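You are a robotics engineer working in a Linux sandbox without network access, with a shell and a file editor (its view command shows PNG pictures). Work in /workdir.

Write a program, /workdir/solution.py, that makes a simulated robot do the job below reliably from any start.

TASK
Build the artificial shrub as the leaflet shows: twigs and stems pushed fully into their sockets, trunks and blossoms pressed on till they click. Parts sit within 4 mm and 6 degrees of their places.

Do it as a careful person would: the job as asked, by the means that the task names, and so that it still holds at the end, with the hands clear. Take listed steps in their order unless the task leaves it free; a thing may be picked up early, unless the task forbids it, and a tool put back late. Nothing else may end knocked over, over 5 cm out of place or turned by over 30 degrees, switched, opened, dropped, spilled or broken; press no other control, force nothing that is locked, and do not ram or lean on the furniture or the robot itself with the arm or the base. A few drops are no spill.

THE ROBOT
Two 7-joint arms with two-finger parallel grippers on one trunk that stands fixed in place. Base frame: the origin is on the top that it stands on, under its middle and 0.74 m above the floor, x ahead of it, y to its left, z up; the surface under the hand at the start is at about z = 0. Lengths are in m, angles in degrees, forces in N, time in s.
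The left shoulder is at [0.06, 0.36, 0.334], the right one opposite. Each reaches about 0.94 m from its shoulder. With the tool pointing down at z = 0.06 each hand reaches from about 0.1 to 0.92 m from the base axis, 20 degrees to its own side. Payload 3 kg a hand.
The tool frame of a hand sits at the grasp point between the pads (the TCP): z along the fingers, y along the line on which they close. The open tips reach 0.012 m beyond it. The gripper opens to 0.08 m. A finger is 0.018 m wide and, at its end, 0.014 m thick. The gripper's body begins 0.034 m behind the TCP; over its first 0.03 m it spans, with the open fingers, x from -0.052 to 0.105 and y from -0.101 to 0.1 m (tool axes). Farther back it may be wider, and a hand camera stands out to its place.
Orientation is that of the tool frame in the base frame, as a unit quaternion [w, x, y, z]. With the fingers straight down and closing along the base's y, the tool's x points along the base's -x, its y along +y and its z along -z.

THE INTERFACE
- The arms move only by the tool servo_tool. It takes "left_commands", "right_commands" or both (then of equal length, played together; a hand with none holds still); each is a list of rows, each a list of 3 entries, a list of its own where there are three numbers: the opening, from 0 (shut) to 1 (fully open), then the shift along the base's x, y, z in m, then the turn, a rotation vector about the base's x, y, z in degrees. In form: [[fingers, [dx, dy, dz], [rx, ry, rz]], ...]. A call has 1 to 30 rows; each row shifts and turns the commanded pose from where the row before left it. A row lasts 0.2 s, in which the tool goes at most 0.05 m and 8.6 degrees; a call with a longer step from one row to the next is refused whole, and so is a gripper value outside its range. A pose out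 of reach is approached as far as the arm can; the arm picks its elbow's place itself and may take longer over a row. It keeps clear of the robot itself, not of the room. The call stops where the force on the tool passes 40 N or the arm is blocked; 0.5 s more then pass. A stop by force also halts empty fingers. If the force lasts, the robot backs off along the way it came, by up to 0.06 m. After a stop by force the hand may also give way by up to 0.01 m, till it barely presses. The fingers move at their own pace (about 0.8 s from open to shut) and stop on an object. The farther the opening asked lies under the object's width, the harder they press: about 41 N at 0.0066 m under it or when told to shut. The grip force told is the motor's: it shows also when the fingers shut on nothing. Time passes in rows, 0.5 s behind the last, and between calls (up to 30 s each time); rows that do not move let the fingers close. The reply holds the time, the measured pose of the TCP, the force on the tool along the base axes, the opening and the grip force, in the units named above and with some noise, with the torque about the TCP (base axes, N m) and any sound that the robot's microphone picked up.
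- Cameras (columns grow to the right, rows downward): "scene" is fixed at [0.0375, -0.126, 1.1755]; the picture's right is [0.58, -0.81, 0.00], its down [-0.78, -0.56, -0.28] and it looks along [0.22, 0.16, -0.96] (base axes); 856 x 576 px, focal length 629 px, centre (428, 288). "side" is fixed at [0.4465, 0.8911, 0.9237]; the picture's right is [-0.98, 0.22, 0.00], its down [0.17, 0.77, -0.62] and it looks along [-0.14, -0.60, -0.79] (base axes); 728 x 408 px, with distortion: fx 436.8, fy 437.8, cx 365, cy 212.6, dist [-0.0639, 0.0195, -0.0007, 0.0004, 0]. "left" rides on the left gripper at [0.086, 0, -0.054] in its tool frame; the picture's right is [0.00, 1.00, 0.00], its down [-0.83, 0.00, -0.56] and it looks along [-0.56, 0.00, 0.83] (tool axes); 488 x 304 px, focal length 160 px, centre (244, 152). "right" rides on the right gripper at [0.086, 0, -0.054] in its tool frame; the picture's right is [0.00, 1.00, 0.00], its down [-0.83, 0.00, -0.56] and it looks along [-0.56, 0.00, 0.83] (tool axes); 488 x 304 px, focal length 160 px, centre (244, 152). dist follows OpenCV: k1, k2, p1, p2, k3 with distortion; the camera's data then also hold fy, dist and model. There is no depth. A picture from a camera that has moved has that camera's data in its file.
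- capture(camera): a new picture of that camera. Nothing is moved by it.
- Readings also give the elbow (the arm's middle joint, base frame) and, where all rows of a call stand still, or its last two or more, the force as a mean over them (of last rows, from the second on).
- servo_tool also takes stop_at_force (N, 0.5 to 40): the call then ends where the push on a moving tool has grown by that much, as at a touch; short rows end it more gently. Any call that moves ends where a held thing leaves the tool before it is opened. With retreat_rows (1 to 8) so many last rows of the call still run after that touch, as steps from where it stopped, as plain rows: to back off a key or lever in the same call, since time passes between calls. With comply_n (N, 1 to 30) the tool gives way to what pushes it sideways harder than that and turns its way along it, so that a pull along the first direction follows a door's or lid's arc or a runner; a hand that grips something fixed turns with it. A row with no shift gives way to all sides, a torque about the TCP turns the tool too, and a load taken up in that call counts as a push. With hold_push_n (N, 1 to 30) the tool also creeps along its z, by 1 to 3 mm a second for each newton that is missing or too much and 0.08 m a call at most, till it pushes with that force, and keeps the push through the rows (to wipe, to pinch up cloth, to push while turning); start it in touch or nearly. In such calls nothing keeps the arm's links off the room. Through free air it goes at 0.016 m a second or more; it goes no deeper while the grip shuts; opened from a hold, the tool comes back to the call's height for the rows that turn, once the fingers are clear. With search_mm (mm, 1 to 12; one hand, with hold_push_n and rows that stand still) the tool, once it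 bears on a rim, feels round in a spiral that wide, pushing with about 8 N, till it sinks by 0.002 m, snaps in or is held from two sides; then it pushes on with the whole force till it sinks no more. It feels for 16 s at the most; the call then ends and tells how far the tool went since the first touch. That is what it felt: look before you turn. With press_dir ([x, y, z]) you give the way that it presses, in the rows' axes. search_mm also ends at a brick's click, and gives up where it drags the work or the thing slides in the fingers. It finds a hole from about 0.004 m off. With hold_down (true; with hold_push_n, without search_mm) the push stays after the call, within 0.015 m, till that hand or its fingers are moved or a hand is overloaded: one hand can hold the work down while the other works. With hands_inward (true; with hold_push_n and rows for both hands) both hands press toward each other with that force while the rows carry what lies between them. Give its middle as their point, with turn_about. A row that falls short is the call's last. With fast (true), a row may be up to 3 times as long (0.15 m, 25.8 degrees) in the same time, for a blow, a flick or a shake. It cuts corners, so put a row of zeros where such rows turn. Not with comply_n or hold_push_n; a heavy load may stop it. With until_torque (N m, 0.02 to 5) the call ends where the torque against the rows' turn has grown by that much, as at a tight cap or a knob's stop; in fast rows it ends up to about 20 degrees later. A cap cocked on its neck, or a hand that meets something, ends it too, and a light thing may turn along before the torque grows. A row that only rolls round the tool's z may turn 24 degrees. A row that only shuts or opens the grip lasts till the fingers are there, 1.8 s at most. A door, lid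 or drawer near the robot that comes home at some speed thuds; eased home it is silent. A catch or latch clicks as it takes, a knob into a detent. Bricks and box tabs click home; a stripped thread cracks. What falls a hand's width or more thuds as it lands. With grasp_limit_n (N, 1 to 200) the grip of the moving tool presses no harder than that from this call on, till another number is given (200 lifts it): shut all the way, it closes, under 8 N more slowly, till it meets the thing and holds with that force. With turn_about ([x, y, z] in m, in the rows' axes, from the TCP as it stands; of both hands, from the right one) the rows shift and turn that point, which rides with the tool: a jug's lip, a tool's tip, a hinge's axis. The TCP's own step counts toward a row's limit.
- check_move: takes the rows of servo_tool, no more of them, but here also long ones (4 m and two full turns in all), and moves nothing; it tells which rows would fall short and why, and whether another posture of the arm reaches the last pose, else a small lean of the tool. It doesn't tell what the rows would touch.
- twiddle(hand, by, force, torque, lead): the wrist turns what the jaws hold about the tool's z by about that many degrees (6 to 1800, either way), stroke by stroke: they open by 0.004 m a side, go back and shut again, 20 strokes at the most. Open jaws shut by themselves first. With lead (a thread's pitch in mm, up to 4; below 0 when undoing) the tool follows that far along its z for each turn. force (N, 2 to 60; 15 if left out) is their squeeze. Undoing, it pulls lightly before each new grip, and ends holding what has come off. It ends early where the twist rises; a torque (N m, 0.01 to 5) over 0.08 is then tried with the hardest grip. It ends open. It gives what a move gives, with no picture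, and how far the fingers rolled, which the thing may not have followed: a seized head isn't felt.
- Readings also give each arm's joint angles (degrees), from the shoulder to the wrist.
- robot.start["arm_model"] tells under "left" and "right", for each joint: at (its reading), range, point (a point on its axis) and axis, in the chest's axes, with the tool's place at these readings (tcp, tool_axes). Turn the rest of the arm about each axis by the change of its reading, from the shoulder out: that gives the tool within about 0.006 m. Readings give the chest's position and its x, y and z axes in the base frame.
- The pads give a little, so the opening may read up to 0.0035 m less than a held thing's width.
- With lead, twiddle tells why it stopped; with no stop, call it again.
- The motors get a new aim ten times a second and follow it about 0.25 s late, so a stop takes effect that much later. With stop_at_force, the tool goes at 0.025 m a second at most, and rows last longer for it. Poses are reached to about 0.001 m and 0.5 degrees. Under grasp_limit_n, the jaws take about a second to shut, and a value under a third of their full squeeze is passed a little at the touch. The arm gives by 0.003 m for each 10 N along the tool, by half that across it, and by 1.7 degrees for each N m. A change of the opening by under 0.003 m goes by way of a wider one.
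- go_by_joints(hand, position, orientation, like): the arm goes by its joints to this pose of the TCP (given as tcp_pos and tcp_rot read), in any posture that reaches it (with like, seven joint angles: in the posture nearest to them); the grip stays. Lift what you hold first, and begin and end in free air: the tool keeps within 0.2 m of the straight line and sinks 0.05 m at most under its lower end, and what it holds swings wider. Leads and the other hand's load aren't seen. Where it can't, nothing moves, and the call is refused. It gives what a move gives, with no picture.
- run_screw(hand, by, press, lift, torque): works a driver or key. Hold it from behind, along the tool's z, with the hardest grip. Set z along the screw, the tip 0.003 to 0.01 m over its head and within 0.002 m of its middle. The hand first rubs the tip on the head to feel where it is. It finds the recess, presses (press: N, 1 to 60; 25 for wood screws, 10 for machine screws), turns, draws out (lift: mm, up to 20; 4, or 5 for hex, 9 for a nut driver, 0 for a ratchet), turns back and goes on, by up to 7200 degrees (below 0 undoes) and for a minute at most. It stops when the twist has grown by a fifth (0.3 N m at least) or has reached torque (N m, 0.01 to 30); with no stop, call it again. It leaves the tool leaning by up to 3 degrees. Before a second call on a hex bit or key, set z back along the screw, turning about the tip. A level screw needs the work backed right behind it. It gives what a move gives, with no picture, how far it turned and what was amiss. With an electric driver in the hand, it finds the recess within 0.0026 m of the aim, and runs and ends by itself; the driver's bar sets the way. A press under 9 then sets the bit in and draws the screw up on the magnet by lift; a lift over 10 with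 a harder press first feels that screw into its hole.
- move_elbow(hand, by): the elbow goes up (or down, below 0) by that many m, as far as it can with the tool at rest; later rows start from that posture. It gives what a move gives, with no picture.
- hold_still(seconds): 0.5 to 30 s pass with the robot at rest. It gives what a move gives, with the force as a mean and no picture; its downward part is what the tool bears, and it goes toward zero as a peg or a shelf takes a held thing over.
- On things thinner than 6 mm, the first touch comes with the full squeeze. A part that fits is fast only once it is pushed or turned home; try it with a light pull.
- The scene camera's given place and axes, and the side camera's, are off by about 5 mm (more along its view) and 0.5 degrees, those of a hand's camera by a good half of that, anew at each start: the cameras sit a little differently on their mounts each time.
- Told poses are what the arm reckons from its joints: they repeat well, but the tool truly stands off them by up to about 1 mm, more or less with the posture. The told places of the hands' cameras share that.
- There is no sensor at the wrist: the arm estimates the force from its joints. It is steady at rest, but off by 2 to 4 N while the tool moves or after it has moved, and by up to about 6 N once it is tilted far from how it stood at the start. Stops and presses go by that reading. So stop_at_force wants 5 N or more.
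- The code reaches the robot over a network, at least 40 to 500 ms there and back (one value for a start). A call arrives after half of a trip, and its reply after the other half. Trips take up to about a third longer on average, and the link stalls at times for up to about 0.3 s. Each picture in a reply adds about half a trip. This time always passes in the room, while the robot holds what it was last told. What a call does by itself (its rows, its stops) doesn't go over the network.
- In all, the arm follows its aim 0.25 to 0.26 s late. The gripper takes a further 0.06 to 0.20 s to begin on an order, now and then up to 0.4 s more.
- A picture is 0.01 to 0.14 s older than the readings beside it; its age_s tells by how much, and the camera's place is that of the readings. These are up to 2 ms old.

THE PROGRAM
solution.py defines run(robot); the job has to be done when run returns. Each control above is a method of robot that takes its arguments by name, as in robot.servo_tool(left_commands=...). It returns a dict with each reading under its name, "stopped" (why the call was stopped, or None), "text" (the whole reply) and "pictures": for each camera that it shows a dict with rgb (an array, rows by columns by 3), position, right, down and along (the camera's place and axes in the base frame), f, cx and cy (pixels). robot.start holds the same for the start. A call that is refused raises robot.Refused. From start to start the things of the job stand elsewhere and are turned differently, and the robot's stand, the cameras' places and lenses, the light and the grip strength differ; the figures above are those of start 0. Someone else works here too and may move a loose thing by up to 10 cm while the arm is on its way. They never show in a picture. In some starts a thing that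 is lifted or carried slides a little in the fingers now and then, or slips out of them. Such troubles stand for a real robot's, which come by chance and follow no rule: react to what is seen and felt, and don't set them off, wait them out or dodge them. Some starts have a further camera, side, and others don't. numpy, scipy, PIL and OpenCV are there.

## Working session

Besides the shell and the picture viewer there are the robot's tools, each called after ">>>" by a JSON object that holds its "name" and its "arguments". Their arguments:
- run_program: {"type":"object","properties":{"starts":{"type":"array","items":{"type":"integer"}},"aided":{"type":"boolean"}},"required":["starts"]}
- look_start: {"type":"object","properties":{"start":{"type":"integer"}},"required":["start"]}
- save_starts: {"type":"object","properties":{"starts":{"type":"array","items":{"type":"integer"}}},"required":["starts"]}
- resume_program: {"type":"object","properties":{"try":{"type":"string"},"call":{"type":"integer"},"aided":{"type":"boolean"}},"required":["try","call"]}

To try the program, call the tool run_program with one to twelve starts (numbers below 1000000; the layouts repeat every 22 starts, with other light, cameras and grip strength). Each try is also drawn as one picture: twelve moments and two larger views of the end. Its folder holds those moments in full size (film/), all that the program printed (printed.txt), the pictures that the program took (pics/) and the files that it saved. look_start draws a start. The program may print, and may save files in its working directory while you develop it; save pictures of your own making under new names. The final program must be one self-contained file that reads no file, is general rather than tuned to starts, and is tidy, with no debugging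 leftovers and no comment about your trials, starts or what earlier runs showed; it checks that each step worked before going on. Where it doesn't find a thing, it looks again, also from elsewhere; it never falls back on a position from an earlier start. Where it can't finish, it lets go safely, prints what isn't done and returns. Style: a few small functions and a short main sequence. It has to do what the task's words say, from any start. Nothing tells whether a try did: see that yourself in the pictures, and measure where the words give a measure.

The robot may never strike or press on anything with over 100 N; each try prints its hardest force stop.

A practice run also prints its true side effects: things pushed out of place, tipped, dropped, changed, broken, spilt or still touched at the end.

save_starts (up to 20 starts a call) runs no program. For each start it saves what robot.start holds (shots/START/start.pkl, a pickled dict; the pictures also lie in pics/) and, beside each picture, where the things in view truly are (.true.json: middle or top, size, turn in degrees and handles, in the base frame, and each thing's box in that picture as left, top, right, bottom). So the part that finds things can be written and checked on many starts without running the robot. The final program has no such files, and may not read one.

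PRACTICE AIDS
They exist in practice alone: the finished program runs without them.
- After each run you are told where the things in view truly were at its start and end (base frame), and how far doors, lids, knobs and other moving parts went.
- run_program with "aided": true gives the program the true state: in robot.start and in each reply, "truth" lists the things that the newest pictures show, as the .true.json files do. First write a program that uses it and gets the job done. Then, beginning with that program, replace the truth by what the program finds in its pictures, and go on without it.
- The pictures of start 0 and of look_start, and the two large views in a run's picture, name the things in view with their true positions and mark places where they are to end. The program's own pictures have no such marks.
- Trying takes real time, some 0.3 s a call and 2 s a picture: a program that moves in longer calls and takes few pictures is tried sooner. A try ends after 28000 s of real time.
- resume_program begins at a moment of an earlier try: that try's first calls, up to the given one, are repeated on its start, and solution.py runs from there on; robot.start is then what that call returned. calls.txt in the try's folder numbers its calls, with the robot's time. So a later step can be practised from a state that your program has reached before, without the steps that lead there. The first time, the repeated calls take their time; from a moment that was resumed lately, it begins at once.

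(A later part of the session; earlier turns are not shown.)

```bash
cd /workdir; ls; wc -l src/*.py dev/*.py; cat dev/b.sh; cat dev/build.sh
```

```text
dev
pics
runs
shots
solution.py
src
start0
tmp
   120 src/1_geometry.py
    58 src/2_parts.py
   282 src/3_arms.py
   202 src/4_vision.py
   130 src/5_finding.py
   146 src/6_cell.py
   177 src/7_job.py
    27 dev/aid.py
    51 dev/cell.py
    39 dev/cell2.py
    27 dev/col.py
    58 dev/data1.py
    39 dev/data2.py
    14 dev/e1.py
    20 dev/e10.py
     6 dev/e11.py
    20 dev/e12.py
    50 dev/e2.py
    22 dev/e20.py
    21 dev/e3.py
    19 dev/e4.py
    15 dev/e5.py
    13 dev/e6.py
    61 dev/e7.py
    11 dev/e8.py
    11 dev/e9.py
    30 dev/f1.py
   114 dev/geo.py
    53 dev/hooks.py
    47 dev/kin0.py
    46 dev/lib0.py
    13 dev/mklay.py
    28 dev/mont.py
    11 dev/off.py
    45 dev/p1.py
    19 dev/p2.py
    15 dev/p3.py
    22 dev/p4.py
    25 dev/p5.py
    31 dev/util.py
     9 dev/v1.py
    22 dev/vis.py
  2169 total
#!/bin/bash
# dev build; optional: run folder and checkpoint number to resume from, then extra files
cd /workdir; cat src/*.py dev/aid.py dev/hooks.py > solution.py
if [ -n "$1" ] && [ "$1" != - ]; then python3 - "$1" "$2" <<'P'
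import sys,zlib,base64,pickle
b=open('/workdir/runs/%s/ck%02d.pkl'%(sys.argv[1],int(sys.argv[2])),'rb').read()
open('/workdir/solution.py','a').write('RESUME=%r\n'%base64.b64encode(zlib.compress(b))); print('resume at call',pickle.loads(b)['calls'])
P
fi
shift; shift; [ -n "$1" ] && cat "$@" >> solution.py
python3 -c "import ast;ast.parse(open('solution.py').read())"
#!/bin/bash
cd /workdir; cat src/*.py "$@" > solution.py; python3 -c "import ast;ast.parse(open('solution.py').read())"
```

```bash
cd /workdir; cat src/1_geometry.py src/2_parts.py
```

```text
"""Builds the artificial shrub: moss ring, lower trunk, twigs, upper trunk, stems, blossoms.

Poses are 4 x 4 matrices in the base frame; lengths are in m and angles in degrees.
"""
import itertools

import cv2
import numpy as np
from scipy import ndimage
from scipy.spatial import cKDTree
from scipy.spatial.transform import Rotation

X, Y, Z = np.eye(3)
CIRCLE = np.array([(np.cos(a), np.sin(a)) for a in np.radians(np.arange(0, 360, 30))])
RANDOM = np.random.default_rng(0)


class Trouble(Exception):
    """A step did not work."""


# ---------------------------------------------------------------- geometry

def unit(v):
    return np.asarray(v, float) / np.linalg.norm(v)


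def shift(x=0.0, y=0.0, z=0.0):
    pose = np.eye(4)
    pose[:3, 3] = x, y, z
    return pose


def turn(axis, degrees):
    pose = np.eye(4)
    pose[:3, :3] = Rotation.from_rotvec(np.radians(degrees) * np.asarray(axis, float)).as_matrix()
    return pose


def inverse(pose):
    return np.linalg.inv(pose)


def carry(pose, points):
    """Points given in the frame of the pose, expressed in the outer frame."""
    return np.asarray(points) @ pose[:3, :3].T + pose[:3, 3]


def rotation_between(a, b):
    """Rotation vector, in degrees, that turns pose a into pose b."""
    return np.degrees(Rotation.from_matrix(b[:3, :3] @ a[:3, :3].T).as_rotvec())


def twist_of(pose):
    return np.r_[pose[:3, 3], Rotation.from_matrix(pose[:3, :3]).as_rotvec()]


def angle(u, v):
    return np.degrees(np.arccos(np.clip(unit(u) @ unit(v), -1, 1)))


def thin_out(points, spacing):
    return points[np.unique(np.round(points / spacing).astype(int), axis=0, return_index=True)[1]]


class Frame:
    """A pose that rides on a parent frame."""

    def __init__(self, local, parent=None):
        self.local, self.parent = local, parent

    def at(self, view=None):
        """The pose in the base frame: now, or when the view was taken."""
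        return self.parent.at(view) @ self.local if self.parent else self.local

    def chain(self, view=None):
        """This frame and those that it rides on, each with its pose."""
        return [(self, self.at(view))] + (self.parent.chain(view) if self.parent else [])


def tube(z0, r0, z1, r1, pose=np.eye(4), sides=16):
    """Corners of a cone or cylinder along z, from sizes in mm."""
    a = np.linspace(0, 2 * np.pi, sides, endpoint=False)
    rims = [np.c_[r * np.cos(a), r * np.sin(a), np.full(sides, z)] for z, r in ((z0, r0), (z1, r1))]
    return carry(pose, np.vstack(rims) / 1000)


def hoop(section, count):
    """Convex pieces of a ring with this section of (radius, height) corners in mm."""
    corners = np.insert(np.array(section) / 1000, 1, 0, axis=1)
    return [np.vstack([carry(turn(Z, 360 * k / count), corners) for k in (i, i + 1)]) for i in range(count)]


def box(xs, ys, zs):
    """Corners of a box, from sizes in mm."""
    return np.array(list(itertools.product(xs, ys, zs))) / 1000


def lathe(colour, *profile):
    """Pieces of a round body with this profile of (height, radius) corners in mm."""
    return [(colour, tube(*low, *high)) for low, high in zip(profile, profile[1:]) if high[0] > low[0]]


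def leaves(heading, foot, radius, height, width, bend):
    """A pair of leaves that grow from the axis at the foot's height to a tip at the radius and height, in mm."""
    along = np.array([radius - 2, 0, height - foot])
    outline = [[2, side * w * width / 2, foot] + t * along + unit(np.cross(along, Y)) * bend * 4 * t * (1 - t)
               for t, w in ((0, 0.1), (0.2, 0.7), (0.45, 1), (0.7, 0.75), (1, 0.02)) for side in (-1, 1)]
    return [('green', carry(turn(Z, heading + half), np.array(outline) / 1000)) for half in (0, 180)]


def fill(corners, spacing):
    """Points throughout a convex piece."""
    for _ in range(2 if len(corners) <= 8 else 1):
        steps = np.linspace(0, 1, int(np.linalg.norm(np.ptp(corners, axis=0)) / spacing) + 2)[:, None, None, None]
        seeds = corners[::len(corners) // 64 + 1]
        corners = thin_out((seeds[:, None] * steps + seeds[None] * (1 - steps)).reshape(-1, 3), spacing)
    return corners


# ---------------------------------------------------------------- the parts
# Each part's frame has its origin at the lower end and z along its axis.

def branch(heading, lean, radius, height):
    """Frame at the mouth of a socket, with z pointing out of it."""
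    return turn(Z, heading) @ shift(radius, 0, height) @ turn(Y, lean)


def sockets(mouths):
    return [piece for mouth in mouths for piece in
            (('brown', tube(-35, 6.7, 0, 7.85, mouth)), ('black', tube(0, 4.3, 0.05, 4.3, mouth)))]


TWIG_MOUTHS = [branch(h, 62, 0.0349, 0.0546) for h in (0, 180)] + [branch(h, 52, 0.0309, 0.088) for h in (90, 270)]
STEM_MOUTHS = [branch(h, 48, 0.0294, 0.0504) for h in (0, 180)] + [shift(z=0.0797)]
PAGE = shift(y=-0.0965) @ turn(X, -29.5)
FIGURES = [(x, 9, (102, 152)) for x in (-152, -50, 51)] + [(-100, 12, (18, 80)), (102, 5, (20, 80)),
                                                          (102, 32, (44, 54)), (43, 38, (90, 96))]
SLOT = box((-6.7, 6.7), (-4.3, 4.3), (80,))
SHAFT = (0, 3.8), (21.6, 3.8), (21.6, 5.9), (45.4, 5.8), (52, 2.7)

PARTS = 'ring', 'lower', 'twig', 'upper', 'stem', 'blossom'
SHAPES = {
    'planter': [('grey', tube(0, 55, 66, 67, sides=32)), ('brown', tube(68.5, 61, 68.6, 61, sides=32)),
                ('yellow', tube(68.6, 11.9, 80, 11.9)), ('black', SLOT)]
    + [('grey', piece) for piece in hoop([(61, 68.6), (61, 70), (66.8, 70), (66.8, 66)], 32)],
    'ring': [('green', piece) for piece in hoop([(15.5, 0), (15.5, 13.6), (26.9, 13.6), (29, 8.5), (28, 0)], 16)],
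    'lower': [('grey', box((-6.5, 6.5), (-4, 4), (0, 22))), ('black', box((-6.9, 6.9), (-4.4, 4.4), (106,)))]
    + lathe('brown', (22, 11.9), (31, 10.4), (81, 9.6), (86, 11.4), (106, 11.3)) + sockets(TWIG_MOUTHS),
    'upper': [('grey', box((-6.6, 6.6), (-4.1, 4.1), (0, 16))), ('black', tube(0, 4.3, 0.05, 4.3, STEM_MOUTHS[2]))]
    + lathe('brown', (16, 10.3), (22, 9.1), (55, 7.8), (79.7, 7.6)) + sockets(STEM_MOUTHS[:2]),
    'twig': lathe('brown', *SHAFT, (112, 2.7)) + leaves(0, 54, 38.7, 77.2, 24.3, 4.9)
    + leaves(90, 65.8, 39.5, 98, 27.6, 5.5) + leaves(0, 81.4, 37.6, 119.3, 28.7, 5.9)
    + leaves(90, 95.2, 32.2, 135.4, 27.6, 5.7) + leaves(0, 107.6, 17.5, 153.3, 25.4, 5.4),
    'stem': lathe('green', *SHAFT, (73.8, 2.7), (77.4, 5.5), (79.3, 5.5)) + lathe('grey', (79.3, 3), (88.5, 3))
    + leaves(0, 52.9, 36, 62.5, 20.1, 3.7) + leaves(90, 59.6, 34.8, 65.7, 19.1, 3.5),
    'blossom': lathe('green', (0, 11.5), (14.6, 11)) + lathe('pink', (14, 18), (17.2, 22.7), (24.1, 16.2))
    + lathe('yellow', (26.2, 4.2), (28, 2.7)),
    'twig block': [('wood', box((x, x + 40), (-25, 25), (0, 26))) for x in range(-160, 160, 40)],
    'stem block': [('wood', box((x, x + 46), (-25, 25), (0, 26))) for x in range(-115, 115, 46)],
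    'trunk block': [('wood', box((x, x + 34), (-35, 35), (0, 30))) for x in range(-85, 85, 34)],
    'leaflet': [('grey', carry(PAGE, box((x, x + 35), (0,), (z, z + 38)))) for x in range(-210, 210, 35) for z in range(0, 304, 38)]
    + [('ink', carry(PAGE, box((x - w, x + w), (0,), zs))) for x, w, zs in FIGURES],
}
CLOUDS = {kind: thin_out(np.vstack([fill(c, 0.003) for _, c in shape]), 0.003) for kind, shape in SHAPES.items()}
CORNERS = {kind: np.vstack([corners for _, corners in shape]) for kind, shape in SHAPES.items()}
ENDS = {kind: np.cumsum([len(corners) for _, corners in shape]) for kind, shape in SHAPES.items()}


class Thing(Frame):
    def __init__(self, kind, local, parent=None):
        super().__init__(local, parent)
        self.kind, self.sunk, self.seat = kind, 0.0, None

    def cloud(self):
        return carry(self.at(), CLOUDS[self.kind])
```

```bash
cd /workdir; cat src/3_arms.py
```

```text
# ---------------------------------------------------------------- the arms

DOWN = turn(Y, 180)
UPPER_ARM, FOREARM, WRIST_TO_TCP = np.array([[0.0825, 0, 0.316], [-0.0825, 0, 0.384], [-0.088, 0, 0.207]])
POLE = np.vstack([np.linspace((-0.015, 0, 0.08, 0.025), (-0.17, 0, 0.8, 0.025), 24), (-0.15, 0, 0.88, 0.12),
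                  np.linspace((-0.1, 0, 0.04, 0.055), (0.025, 0, 0.04, 0.055), 5)])


def about(axis, radians):
    return Rotation.from_rotvec(np.multiply.outer(radians, axis)).as_matrix()


def camera_pose(picture):
    pose = shift(*picture['position'])
    pose[:3, :3] = Rotation.from_matrix(np.transpose([picture[k] for k in ('right', 'down', 'along')])).as_matrix()
    return pose


def hand_balls(width):
    """The hand as balls (x, y, z, radius) in the tool frame."""
    balls = [(x, y, -0.046, 0.013) for x in (-0.008, 0.008) for y in np.linspace(-0.09, 0.09, 11)]
    balls += [(0, y, -0.063, 0.026) for y in np.linspace(-0.078, 0.078, 7)]
    balls += [(0, y, -0.088, 0.03) for y in np.linspace(-0.075, 0.075, 7)]
    balls += [(-0.038, 0, -0.056, 0.019), (-0.038, 0, -0.072, 0.019), (0.093, 0, -0.065, 0.019),
              (0.066, 0, -0.076, 0.009), (0.048, 0, -0.083, 0.009), (0, 0.07, -0.125, 0.03), (0, -0.07, -0.125, 0.03)]
    balls += [(0, 0, z, 0.048) for z in (-0.14, -0.175, -0.21, -0.25)]
    for side in (-1, 1):
        balls += [(x, side * (width / 2 + 0.007), z, 0.0072) for x in (-0.003, 0.003) for z in (0.0055, -0.004)]
        balls += [(0, side * (width / 2 + 0.013), -0.016, 0.011), (0, side * (width / 2 + 0.017), -0.027, 0.012)]
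    return np.array(balls)


def gap_between(a, b):
    """Least gap between two sets of balls; the first may be a stack of sets."""
    distance = np.sqrt(np.maximum((a[..., :3] ** 2).sum(-1)[..., None] + (b[..., :3] ** 2).sum(-1)[..., None, :]
                                  - 2 * a[..., :3] @ np.swapaxes(b[..., :3], -1, -2), 0))
    return (distance - a[..., 3, None] - b[..., None, :, 3]).min((-1, -2))


class Obstacles:
    """What a hand has to keep clear of: the table, points on things, and balls for the rest of the robot."""

    def __init__(self, points, balls, floor=0.0):
        self.tree, self.balls, self.floor = cKDTree(points), balls, floor

    def gap(self, balls):
        distance = self.tree.query(balls[..., :3], distance_upper_bound=0.12)[0] - 0.001
        return (np.minimum(distance, balls[..., 2] - self.floor + 0.002) - balls[..., 3]).min(-1)


class Arm:
    def __init__(self, robot, name):
        self.robot, self.name = robot, name
        model = robot.start['arm_model'][name]
        self.low, self.high = np.array(model['range']).T
        self.shoulder = np.add(robot.start['chest position'], model['point'][0])
        self.mirror = np.sign(model['axis'][0][2])
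        self.signs = np.where(np.arange(7) % 2, 1, self.mirror)
        self.opening, self.load, self.grey, self.slack = 1.0, None, None, Frame(np.eye(4))
        self.read(robot.start)
        self.camera = Frame(inverse(self.pose) @ camera_pose(robot.start['pictures'][name]), self)

    def at(self, view=None):
        """The tool's true pose: the told one, with the slack by which it is off in this posture."""
        pose, slack = view.tools[self] if view else (self.pose, self.slack)
        return pose @ slack.local

    def chain(self, view=None):
        return [(view.tools[self][1] if view else self.slack, self.at(view))]

    def read(self, reply):
        self.pose = shift(*reply[self.name + '_tcp_pos'])
        self.pose[:3, :3] = Rotation.from_quat(np.roll(reply[self.name + '_tcp_rot'], -1)).as_matrix()
        self.joints = np.array(reply[self.name + '_joint angles'])
        self.width = reply[self.name + '_grip_width']
        self.force = np.array(reply[self.name + '_contact_force'])
        return reply

    def postures(self, pose):
        """All joint angles that reach the pose, on a grid of the last joint."""
        a7 = np.radians(np.arange(self.low[6] + 2, self.high[6], 4)) * self.mirror
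        r6 = pose[:3, :3] @ about(Z, -a7)
        wrist = pose[:3, 3] - r6 @ WRIST_TO_TCP - self.shoulder
        l1, l2 = np.linalg.norm(UPPER_ARM), np.linalg.norm(FOREARM)
        with np.errstate(invalid='ignore', divide='ignore'):
            a4 = (np.arccos(((wrist ** 2).sum(1) - l1 ** 2 - l2 ** 2) / (2 * l1 * l2))
                  + np.arcsin(UPPER_ARM[0] / l1) - np.arcsin(FOREARM[0] / l2))
            ux = UPPER_ARM[0] * np.cos(a4) - UPPER_ARM[2] * np.sin(a4) + FOREARM[0]
            uz = UPPER_ARM[0] * np.sin(a4) + UPPER_ARM[2] * np.cos(a4) + FOREARM[2]
            v = np.einsum('nji,nj->ni', r6, wrist)
            a5 = np.arcsin(-v[:, 1] / ux)
        found = np.flatnonzero(np.isfinite(a5))
        if not len(found):
            return np.empty((0, 7))
        a5 = np.r_[a5[found], np.pi - a5[found]]
        a4, a7, r6, ux, uz, v = (value[np.r_[found, found]] for value in (a4, a7, r6, ux, uz, v))
        a6 = np.arctan2(ux * np.cos(a5), uz) - np.arctan2(v[:, 0], v[:, 2])
        r3 = r6 @ about(Y, -a6) @ about(Z, -a5) @ about(Y, -a4)
        a1, a2 = np.arctan2(r3[:, 1, 2], r3[:, 0, 2]), np.arccos(np.clip(r3[:, 2, 2], -1, 1))
        a3 = np.arctan2(r3[:, 2, 1], -r3[:, 2, 0])
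        q = np.vstack([np.c_[a1, a2, a3, a4, a5, a6, a7], np.c_[a1 + np.pi, -a2, a3 + np.pi, a4, a5, a6, a7]])
        middle = (self.low + self.high) / 2
        q = (np.degrees(q) * self.signs - middle + 180) % 360 - 180 + middle
        return q[self.leeway(q) > 3]

    def leeway(self, q):
        return np.minimum(q - self.low, self.high - q).min(-1)

    def body(self, q):
        """For each row of joint angles: the tool's pose, and balls for the column, upper arm and forearm."""
        a = np.radians(np.atleast_2d(q)) * self.signs
        r2 = about(Z, a[:, 0]) @ about(Y, a[:, 1])
        r3 = r2 @ about(Z, a[:, 2])
        r4 = r3 @ about(Y, a[:, 3])
        r5 = r4 @ about(Z, a[:, 4])
        r6 = r5 @ about(Y, a[:, 5])
        shoulder = np.tile(self.shoulder, (len(a), 1))
        elbow = shoulder + r3 @ UPPER_ARM
        wrist = elbow + r4 @ FOREARM
        tool = np.tile(np.eye(4), (len(a), 1, 1))
        tool[:, :3, :3], tool[:, :3, 3] = r6 @ about(Z, a[:, 6]), wrist + r6 @ WRIST_TO_TCP

        def balls(origin, axes, *rows):
            rows = np.array(rows) * (1, self.mirror, 1, 1)
            return np.dstack([origin[:, None] + rows[:, :3] @ np.swapaxes(axes, 1, 2), np.tile(rows[:, 3], (len(a), 1))])

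        column = balls(shoulder, np.tile(np.eye(3), (len(a), 1, 1)), (-0.07, 0, -0.3, 0.09), (0, 0, -0.29, 0.075),
                       (0, 0, -0.23, 0.065), (0, 0, -0.17, 0.06), (0, 0, -0.11, 0.062), (0, 0, -0.06, 0.065))
        turret = balls(shoulder, about(Z, a[:, 0]), (0, -0.07, 0, 0.062), (0, 0.07, 0, 0.062), (0, 0, 0, 0.06))
        upper = np.hstack([balls(shoulder, r2, (0, 0.03, 0.07, 0.06), (0, 0, 0.13, 0.06), (0, 0, 0.19, 0.06)),
                           balls(elbow, r3, (-0.06, 0, -0.07, 0.062), (0, -0.055, 0, 0.06), (0, 0.055, 0, 0.06),
                                 (0, 0, 0, 0.06))])
        fore = np.hstack([balls(wrist, r5, (0, 0, -0.3, 0.062), (0, 0, -0.24, 0.06), (0, 0.03, -0.19, 0.055),
                                (0, 0.07, -0.14, 0.04), (0, 0.08, -0.1, 0.04), (0, 0.08, -0.05, 0.045),
                                (0, 0.075, 0, 0.055), (0, 0.01, 0, 0.053)),
                          balls(wrist, r6, (-0.045, 0, 0, 0.052))])
        return tool, np.hstack([column, turret]), upper, fore

    def own_balls(self):
        """The hand and its load as balls in the tool frame."""
        if not self.load:
            return hand_balls(self.width)
        points = carry(self.load.local, thin_out(CLOUDS[self.load.kind], 0.009))
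        return np.vstack([hand_balls(self.width), np.c_[points, np.full(len(points), 0.002)]])

    def all_balls(self, loaded=True, joints=None):
        tool, *links = self.body(self.joints if joints is None else joints)
        return np.hstack([*links, placed(tool, self.own_balls() if loaded else hand_balls(self.width))])[0]

    def gaps(self, q, balls, obstacles):
        """The least gap, for each row of joint angles, with these balls riding on the tool."""
        tool, column, upper, fore = self.body(q)
        hand = placed(tool, balls)
        return np.min([obstacles.gap(hand), obstacles.gap(fore) - 0.01,
                       gap_between(np.hstack([upper, fore, hand]), obstacles.balls) - 0.012,
                       gap_between(hand, np.hstack([column, upper])) - 0.03, gap_between(fore[:, 3:], column) - 0.02,
                       gap_between(hand[:, balls[:, 2] > -0.12], fore[:, :6]) + 0.02], axis=0)

    def plan(self, poses, balls, obstacles, margin):
        """The cost and first posture of the best way through poses that follow each other closely, or None."""
        if obstacles.gap(placed(np.array(poses), balls)).min() < margin:
            return None
        q = first = self.postures(poses[0])
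        if not len(q):
            return None
        cost = np.abs(q - self.joints).mean(1) / 100 - self.body(q)[2][:, -1, 2]
        chain = [q]
        for pose in poses[1:]:
            options = self.postures(pose)
            if not len(options):
                return None
            distance = np.abs(q[:, None] - options).max(-1)
            q = options[distance.argmin(1)]
            cost += np.where(distance.min(1) > 30, np.inf, distance.min(1) / 60)
            chain.append(q)
        chain = np.array(chain)
        cost += np.maximum(20 - self.leeway(chain).min(0), 0) ** 2 / 150
        for i in np.argsort(cost)[:24:2]:
            if np.isfinite(cost[i]) and self.gaps(chain[:, i], balls, obstacles).min() > margin:
                return cost[i], first[i]
        return None

    def route(self, goal, obstacles):
        """Joint waypoints to the goal, by growing a tree from each end and shortening what they find."""
        balls, ends = self.own_balls(), np.array([self.joints, goal])
        end_gaps = self.gaps(ends, balls, obstacles) - 0.003

        def free(a, b):
            q = np.linspace(a, b, int(np.abs(b - a).max() / 2.5) + 2)
            path = self.body(q)[0][:, :3, 3]
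            strays = np.linalg.norm(path - np.linspace(path[0], path[-1], len(q)), axis=1).max() > 0.12
            if strays or path[:, 2].min() < min(path[0, 2], path[-1, 2]) - 0.035:
                return False
            needed = np.minimum((end_gaps + np.abs(q[:, None] - ends).max(-1) * 0.0008).min(1), 0.03)
            return all((self.gaps(q[part], balls, obstacles) > needed[part]).all()
                       for part in (np.s_[2::6], np.s_[:]) if len(q[part]))

        paths = [[[ends[0]]], [[ends[1]]]]
        for step in range(1500):
            own, other = paths[step % 2], paths[1 - step % 2]
            newest = own[-1]
            for path in sorted(other, key=lambda p: np.abs(p[-1] - newest[-1]).sum())[:2]:
                if free(newest[-1], path[-1]):
                    way = newest + path[::-1]
                    return shorten(way[::-1] if step % 2 else way, free)[1:]
            aim = RANDOM.uniform(self.low + 8, self.high - 8)
            if RANDOM.random() < 0.7:
                aim = np.clip(ends[0] + RANDOM.random() * (ends[1] - ends[0]) + RANDOM.normal(0, 20, 7),
                              self.low + 5, self.high - 5)
            path = min(other, key=lambda p: np.abs(p[-1] - aim).sum())
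            new = path[-1] + (aim - path[-1]) * min(1, RANDOM.uniform(10, 50) / np.abs(aim - path[-1]).max())
            if free(path[-1], new):
                other.append(path + [new])
        raise Trouble(f'no free way for the {self.name} arm')

    def hop(self, q):
        pose = self.body(q)[0][0]
        self.slack = Frame(np.eye(4))
        reply = self.read(self.robot.go_by_joints(
            hand=self.name, position=pose[:3, 3].tolist(), like=q.tolist(),
            orientation=np.roll(Rotation.from_matrix(pose[:3, :3]).as_quat(), 1).tolist()))
        if reply['stopped']:
            raise Trouble(reply['stopped'])

    def travel(self, goal, obstacles):
        """Go by the joints to a posture, round the obstacles, in shorter hops where they are near."""
        for _ in range(6):
            try:
                way = self.route(goal, obstacles)
                while way and np.abs(way[0] - self.joints).max() > 0.5:
                    path = np.linspace(self.joints, way[0], 12)
                    room = obstacles.gap(placed(self.body(path)[0], self.own_balls()))
                    allowed = np.abs(path - path[0]).max(1) < 25 + 1200 * np.minimum.accumulate(room)
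                    q = path[max(allowed.sum() - 1, 1)]
                    self.hop(q)
                    if np.abs(q - way[0]).max() < 0.01:
                        way.pop(0)
                    if way and np.abs(self.joints - q).max() > 8:
                        log('off', self.name, q.round(), self.joints.round())  #dbg
                        break
                else:
                    return
            except self.robot.Refused as refusal:
                log('refused', refusal, self.joints, q.round())  #dbg
                continue
        raise Trouble(f'the {self.name} arm did not get to its place')

    def servo(self, rows, **options):
        rows = [[self.opening, list(map(float, step)), list(map(float, spin))] for step, spin in rows]
        return self.read(self.robot.servo_tool(**{self.name + '_commands': rows}, **options))

    def glide(self, pose, step=0.03, **options):
        """Move the tool in a straight line."""
        way, spin = pose[:3, 3] - self.at()[:3, 3], rotation_between(self.at(), pose)
        count = int(min(max(np.linalg.norm(way) / step, np.linalg.norm(spin) / 6) + 1, 30))
        return self.servo([(way / count, spin / count)] * count, **options)

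    def rest(self, rows=1, **options):
        return self.servo([(0 * X, 0 * X)] * rows, **options)

    def set_fingers(self, width, **options):
        self.opening = float(np.clip(width / 0.08, 0, 1))
        return self.rest(**options)


def placed(tools, balls):
    """The balls of a tool frame at each of the tool's poses."""
    centres = balls[:, :3] @ np.swapaxes(tools[:, :3, :3], 1, 2) + tools[:, None, :3, 3]
    return np.dstack([centres, np.tile(balls[:, 3], (len(tools), 1))])


def shorten(way, free):
    for _ in range(2):
        dense = [q for a, b in zip(way, way[1:]) for q in (a, (a + b) / 2)] + [way[-1]]
        way, at = [dense[0]], 0
        while at < len(dense) - 1:
            at = next(i for i in range(len(dense) - 1, at, -1) if i == at + 1 or free(dense[at], dense[i]))
            way.append(dense[at])
        way.reverse()
    return way
```

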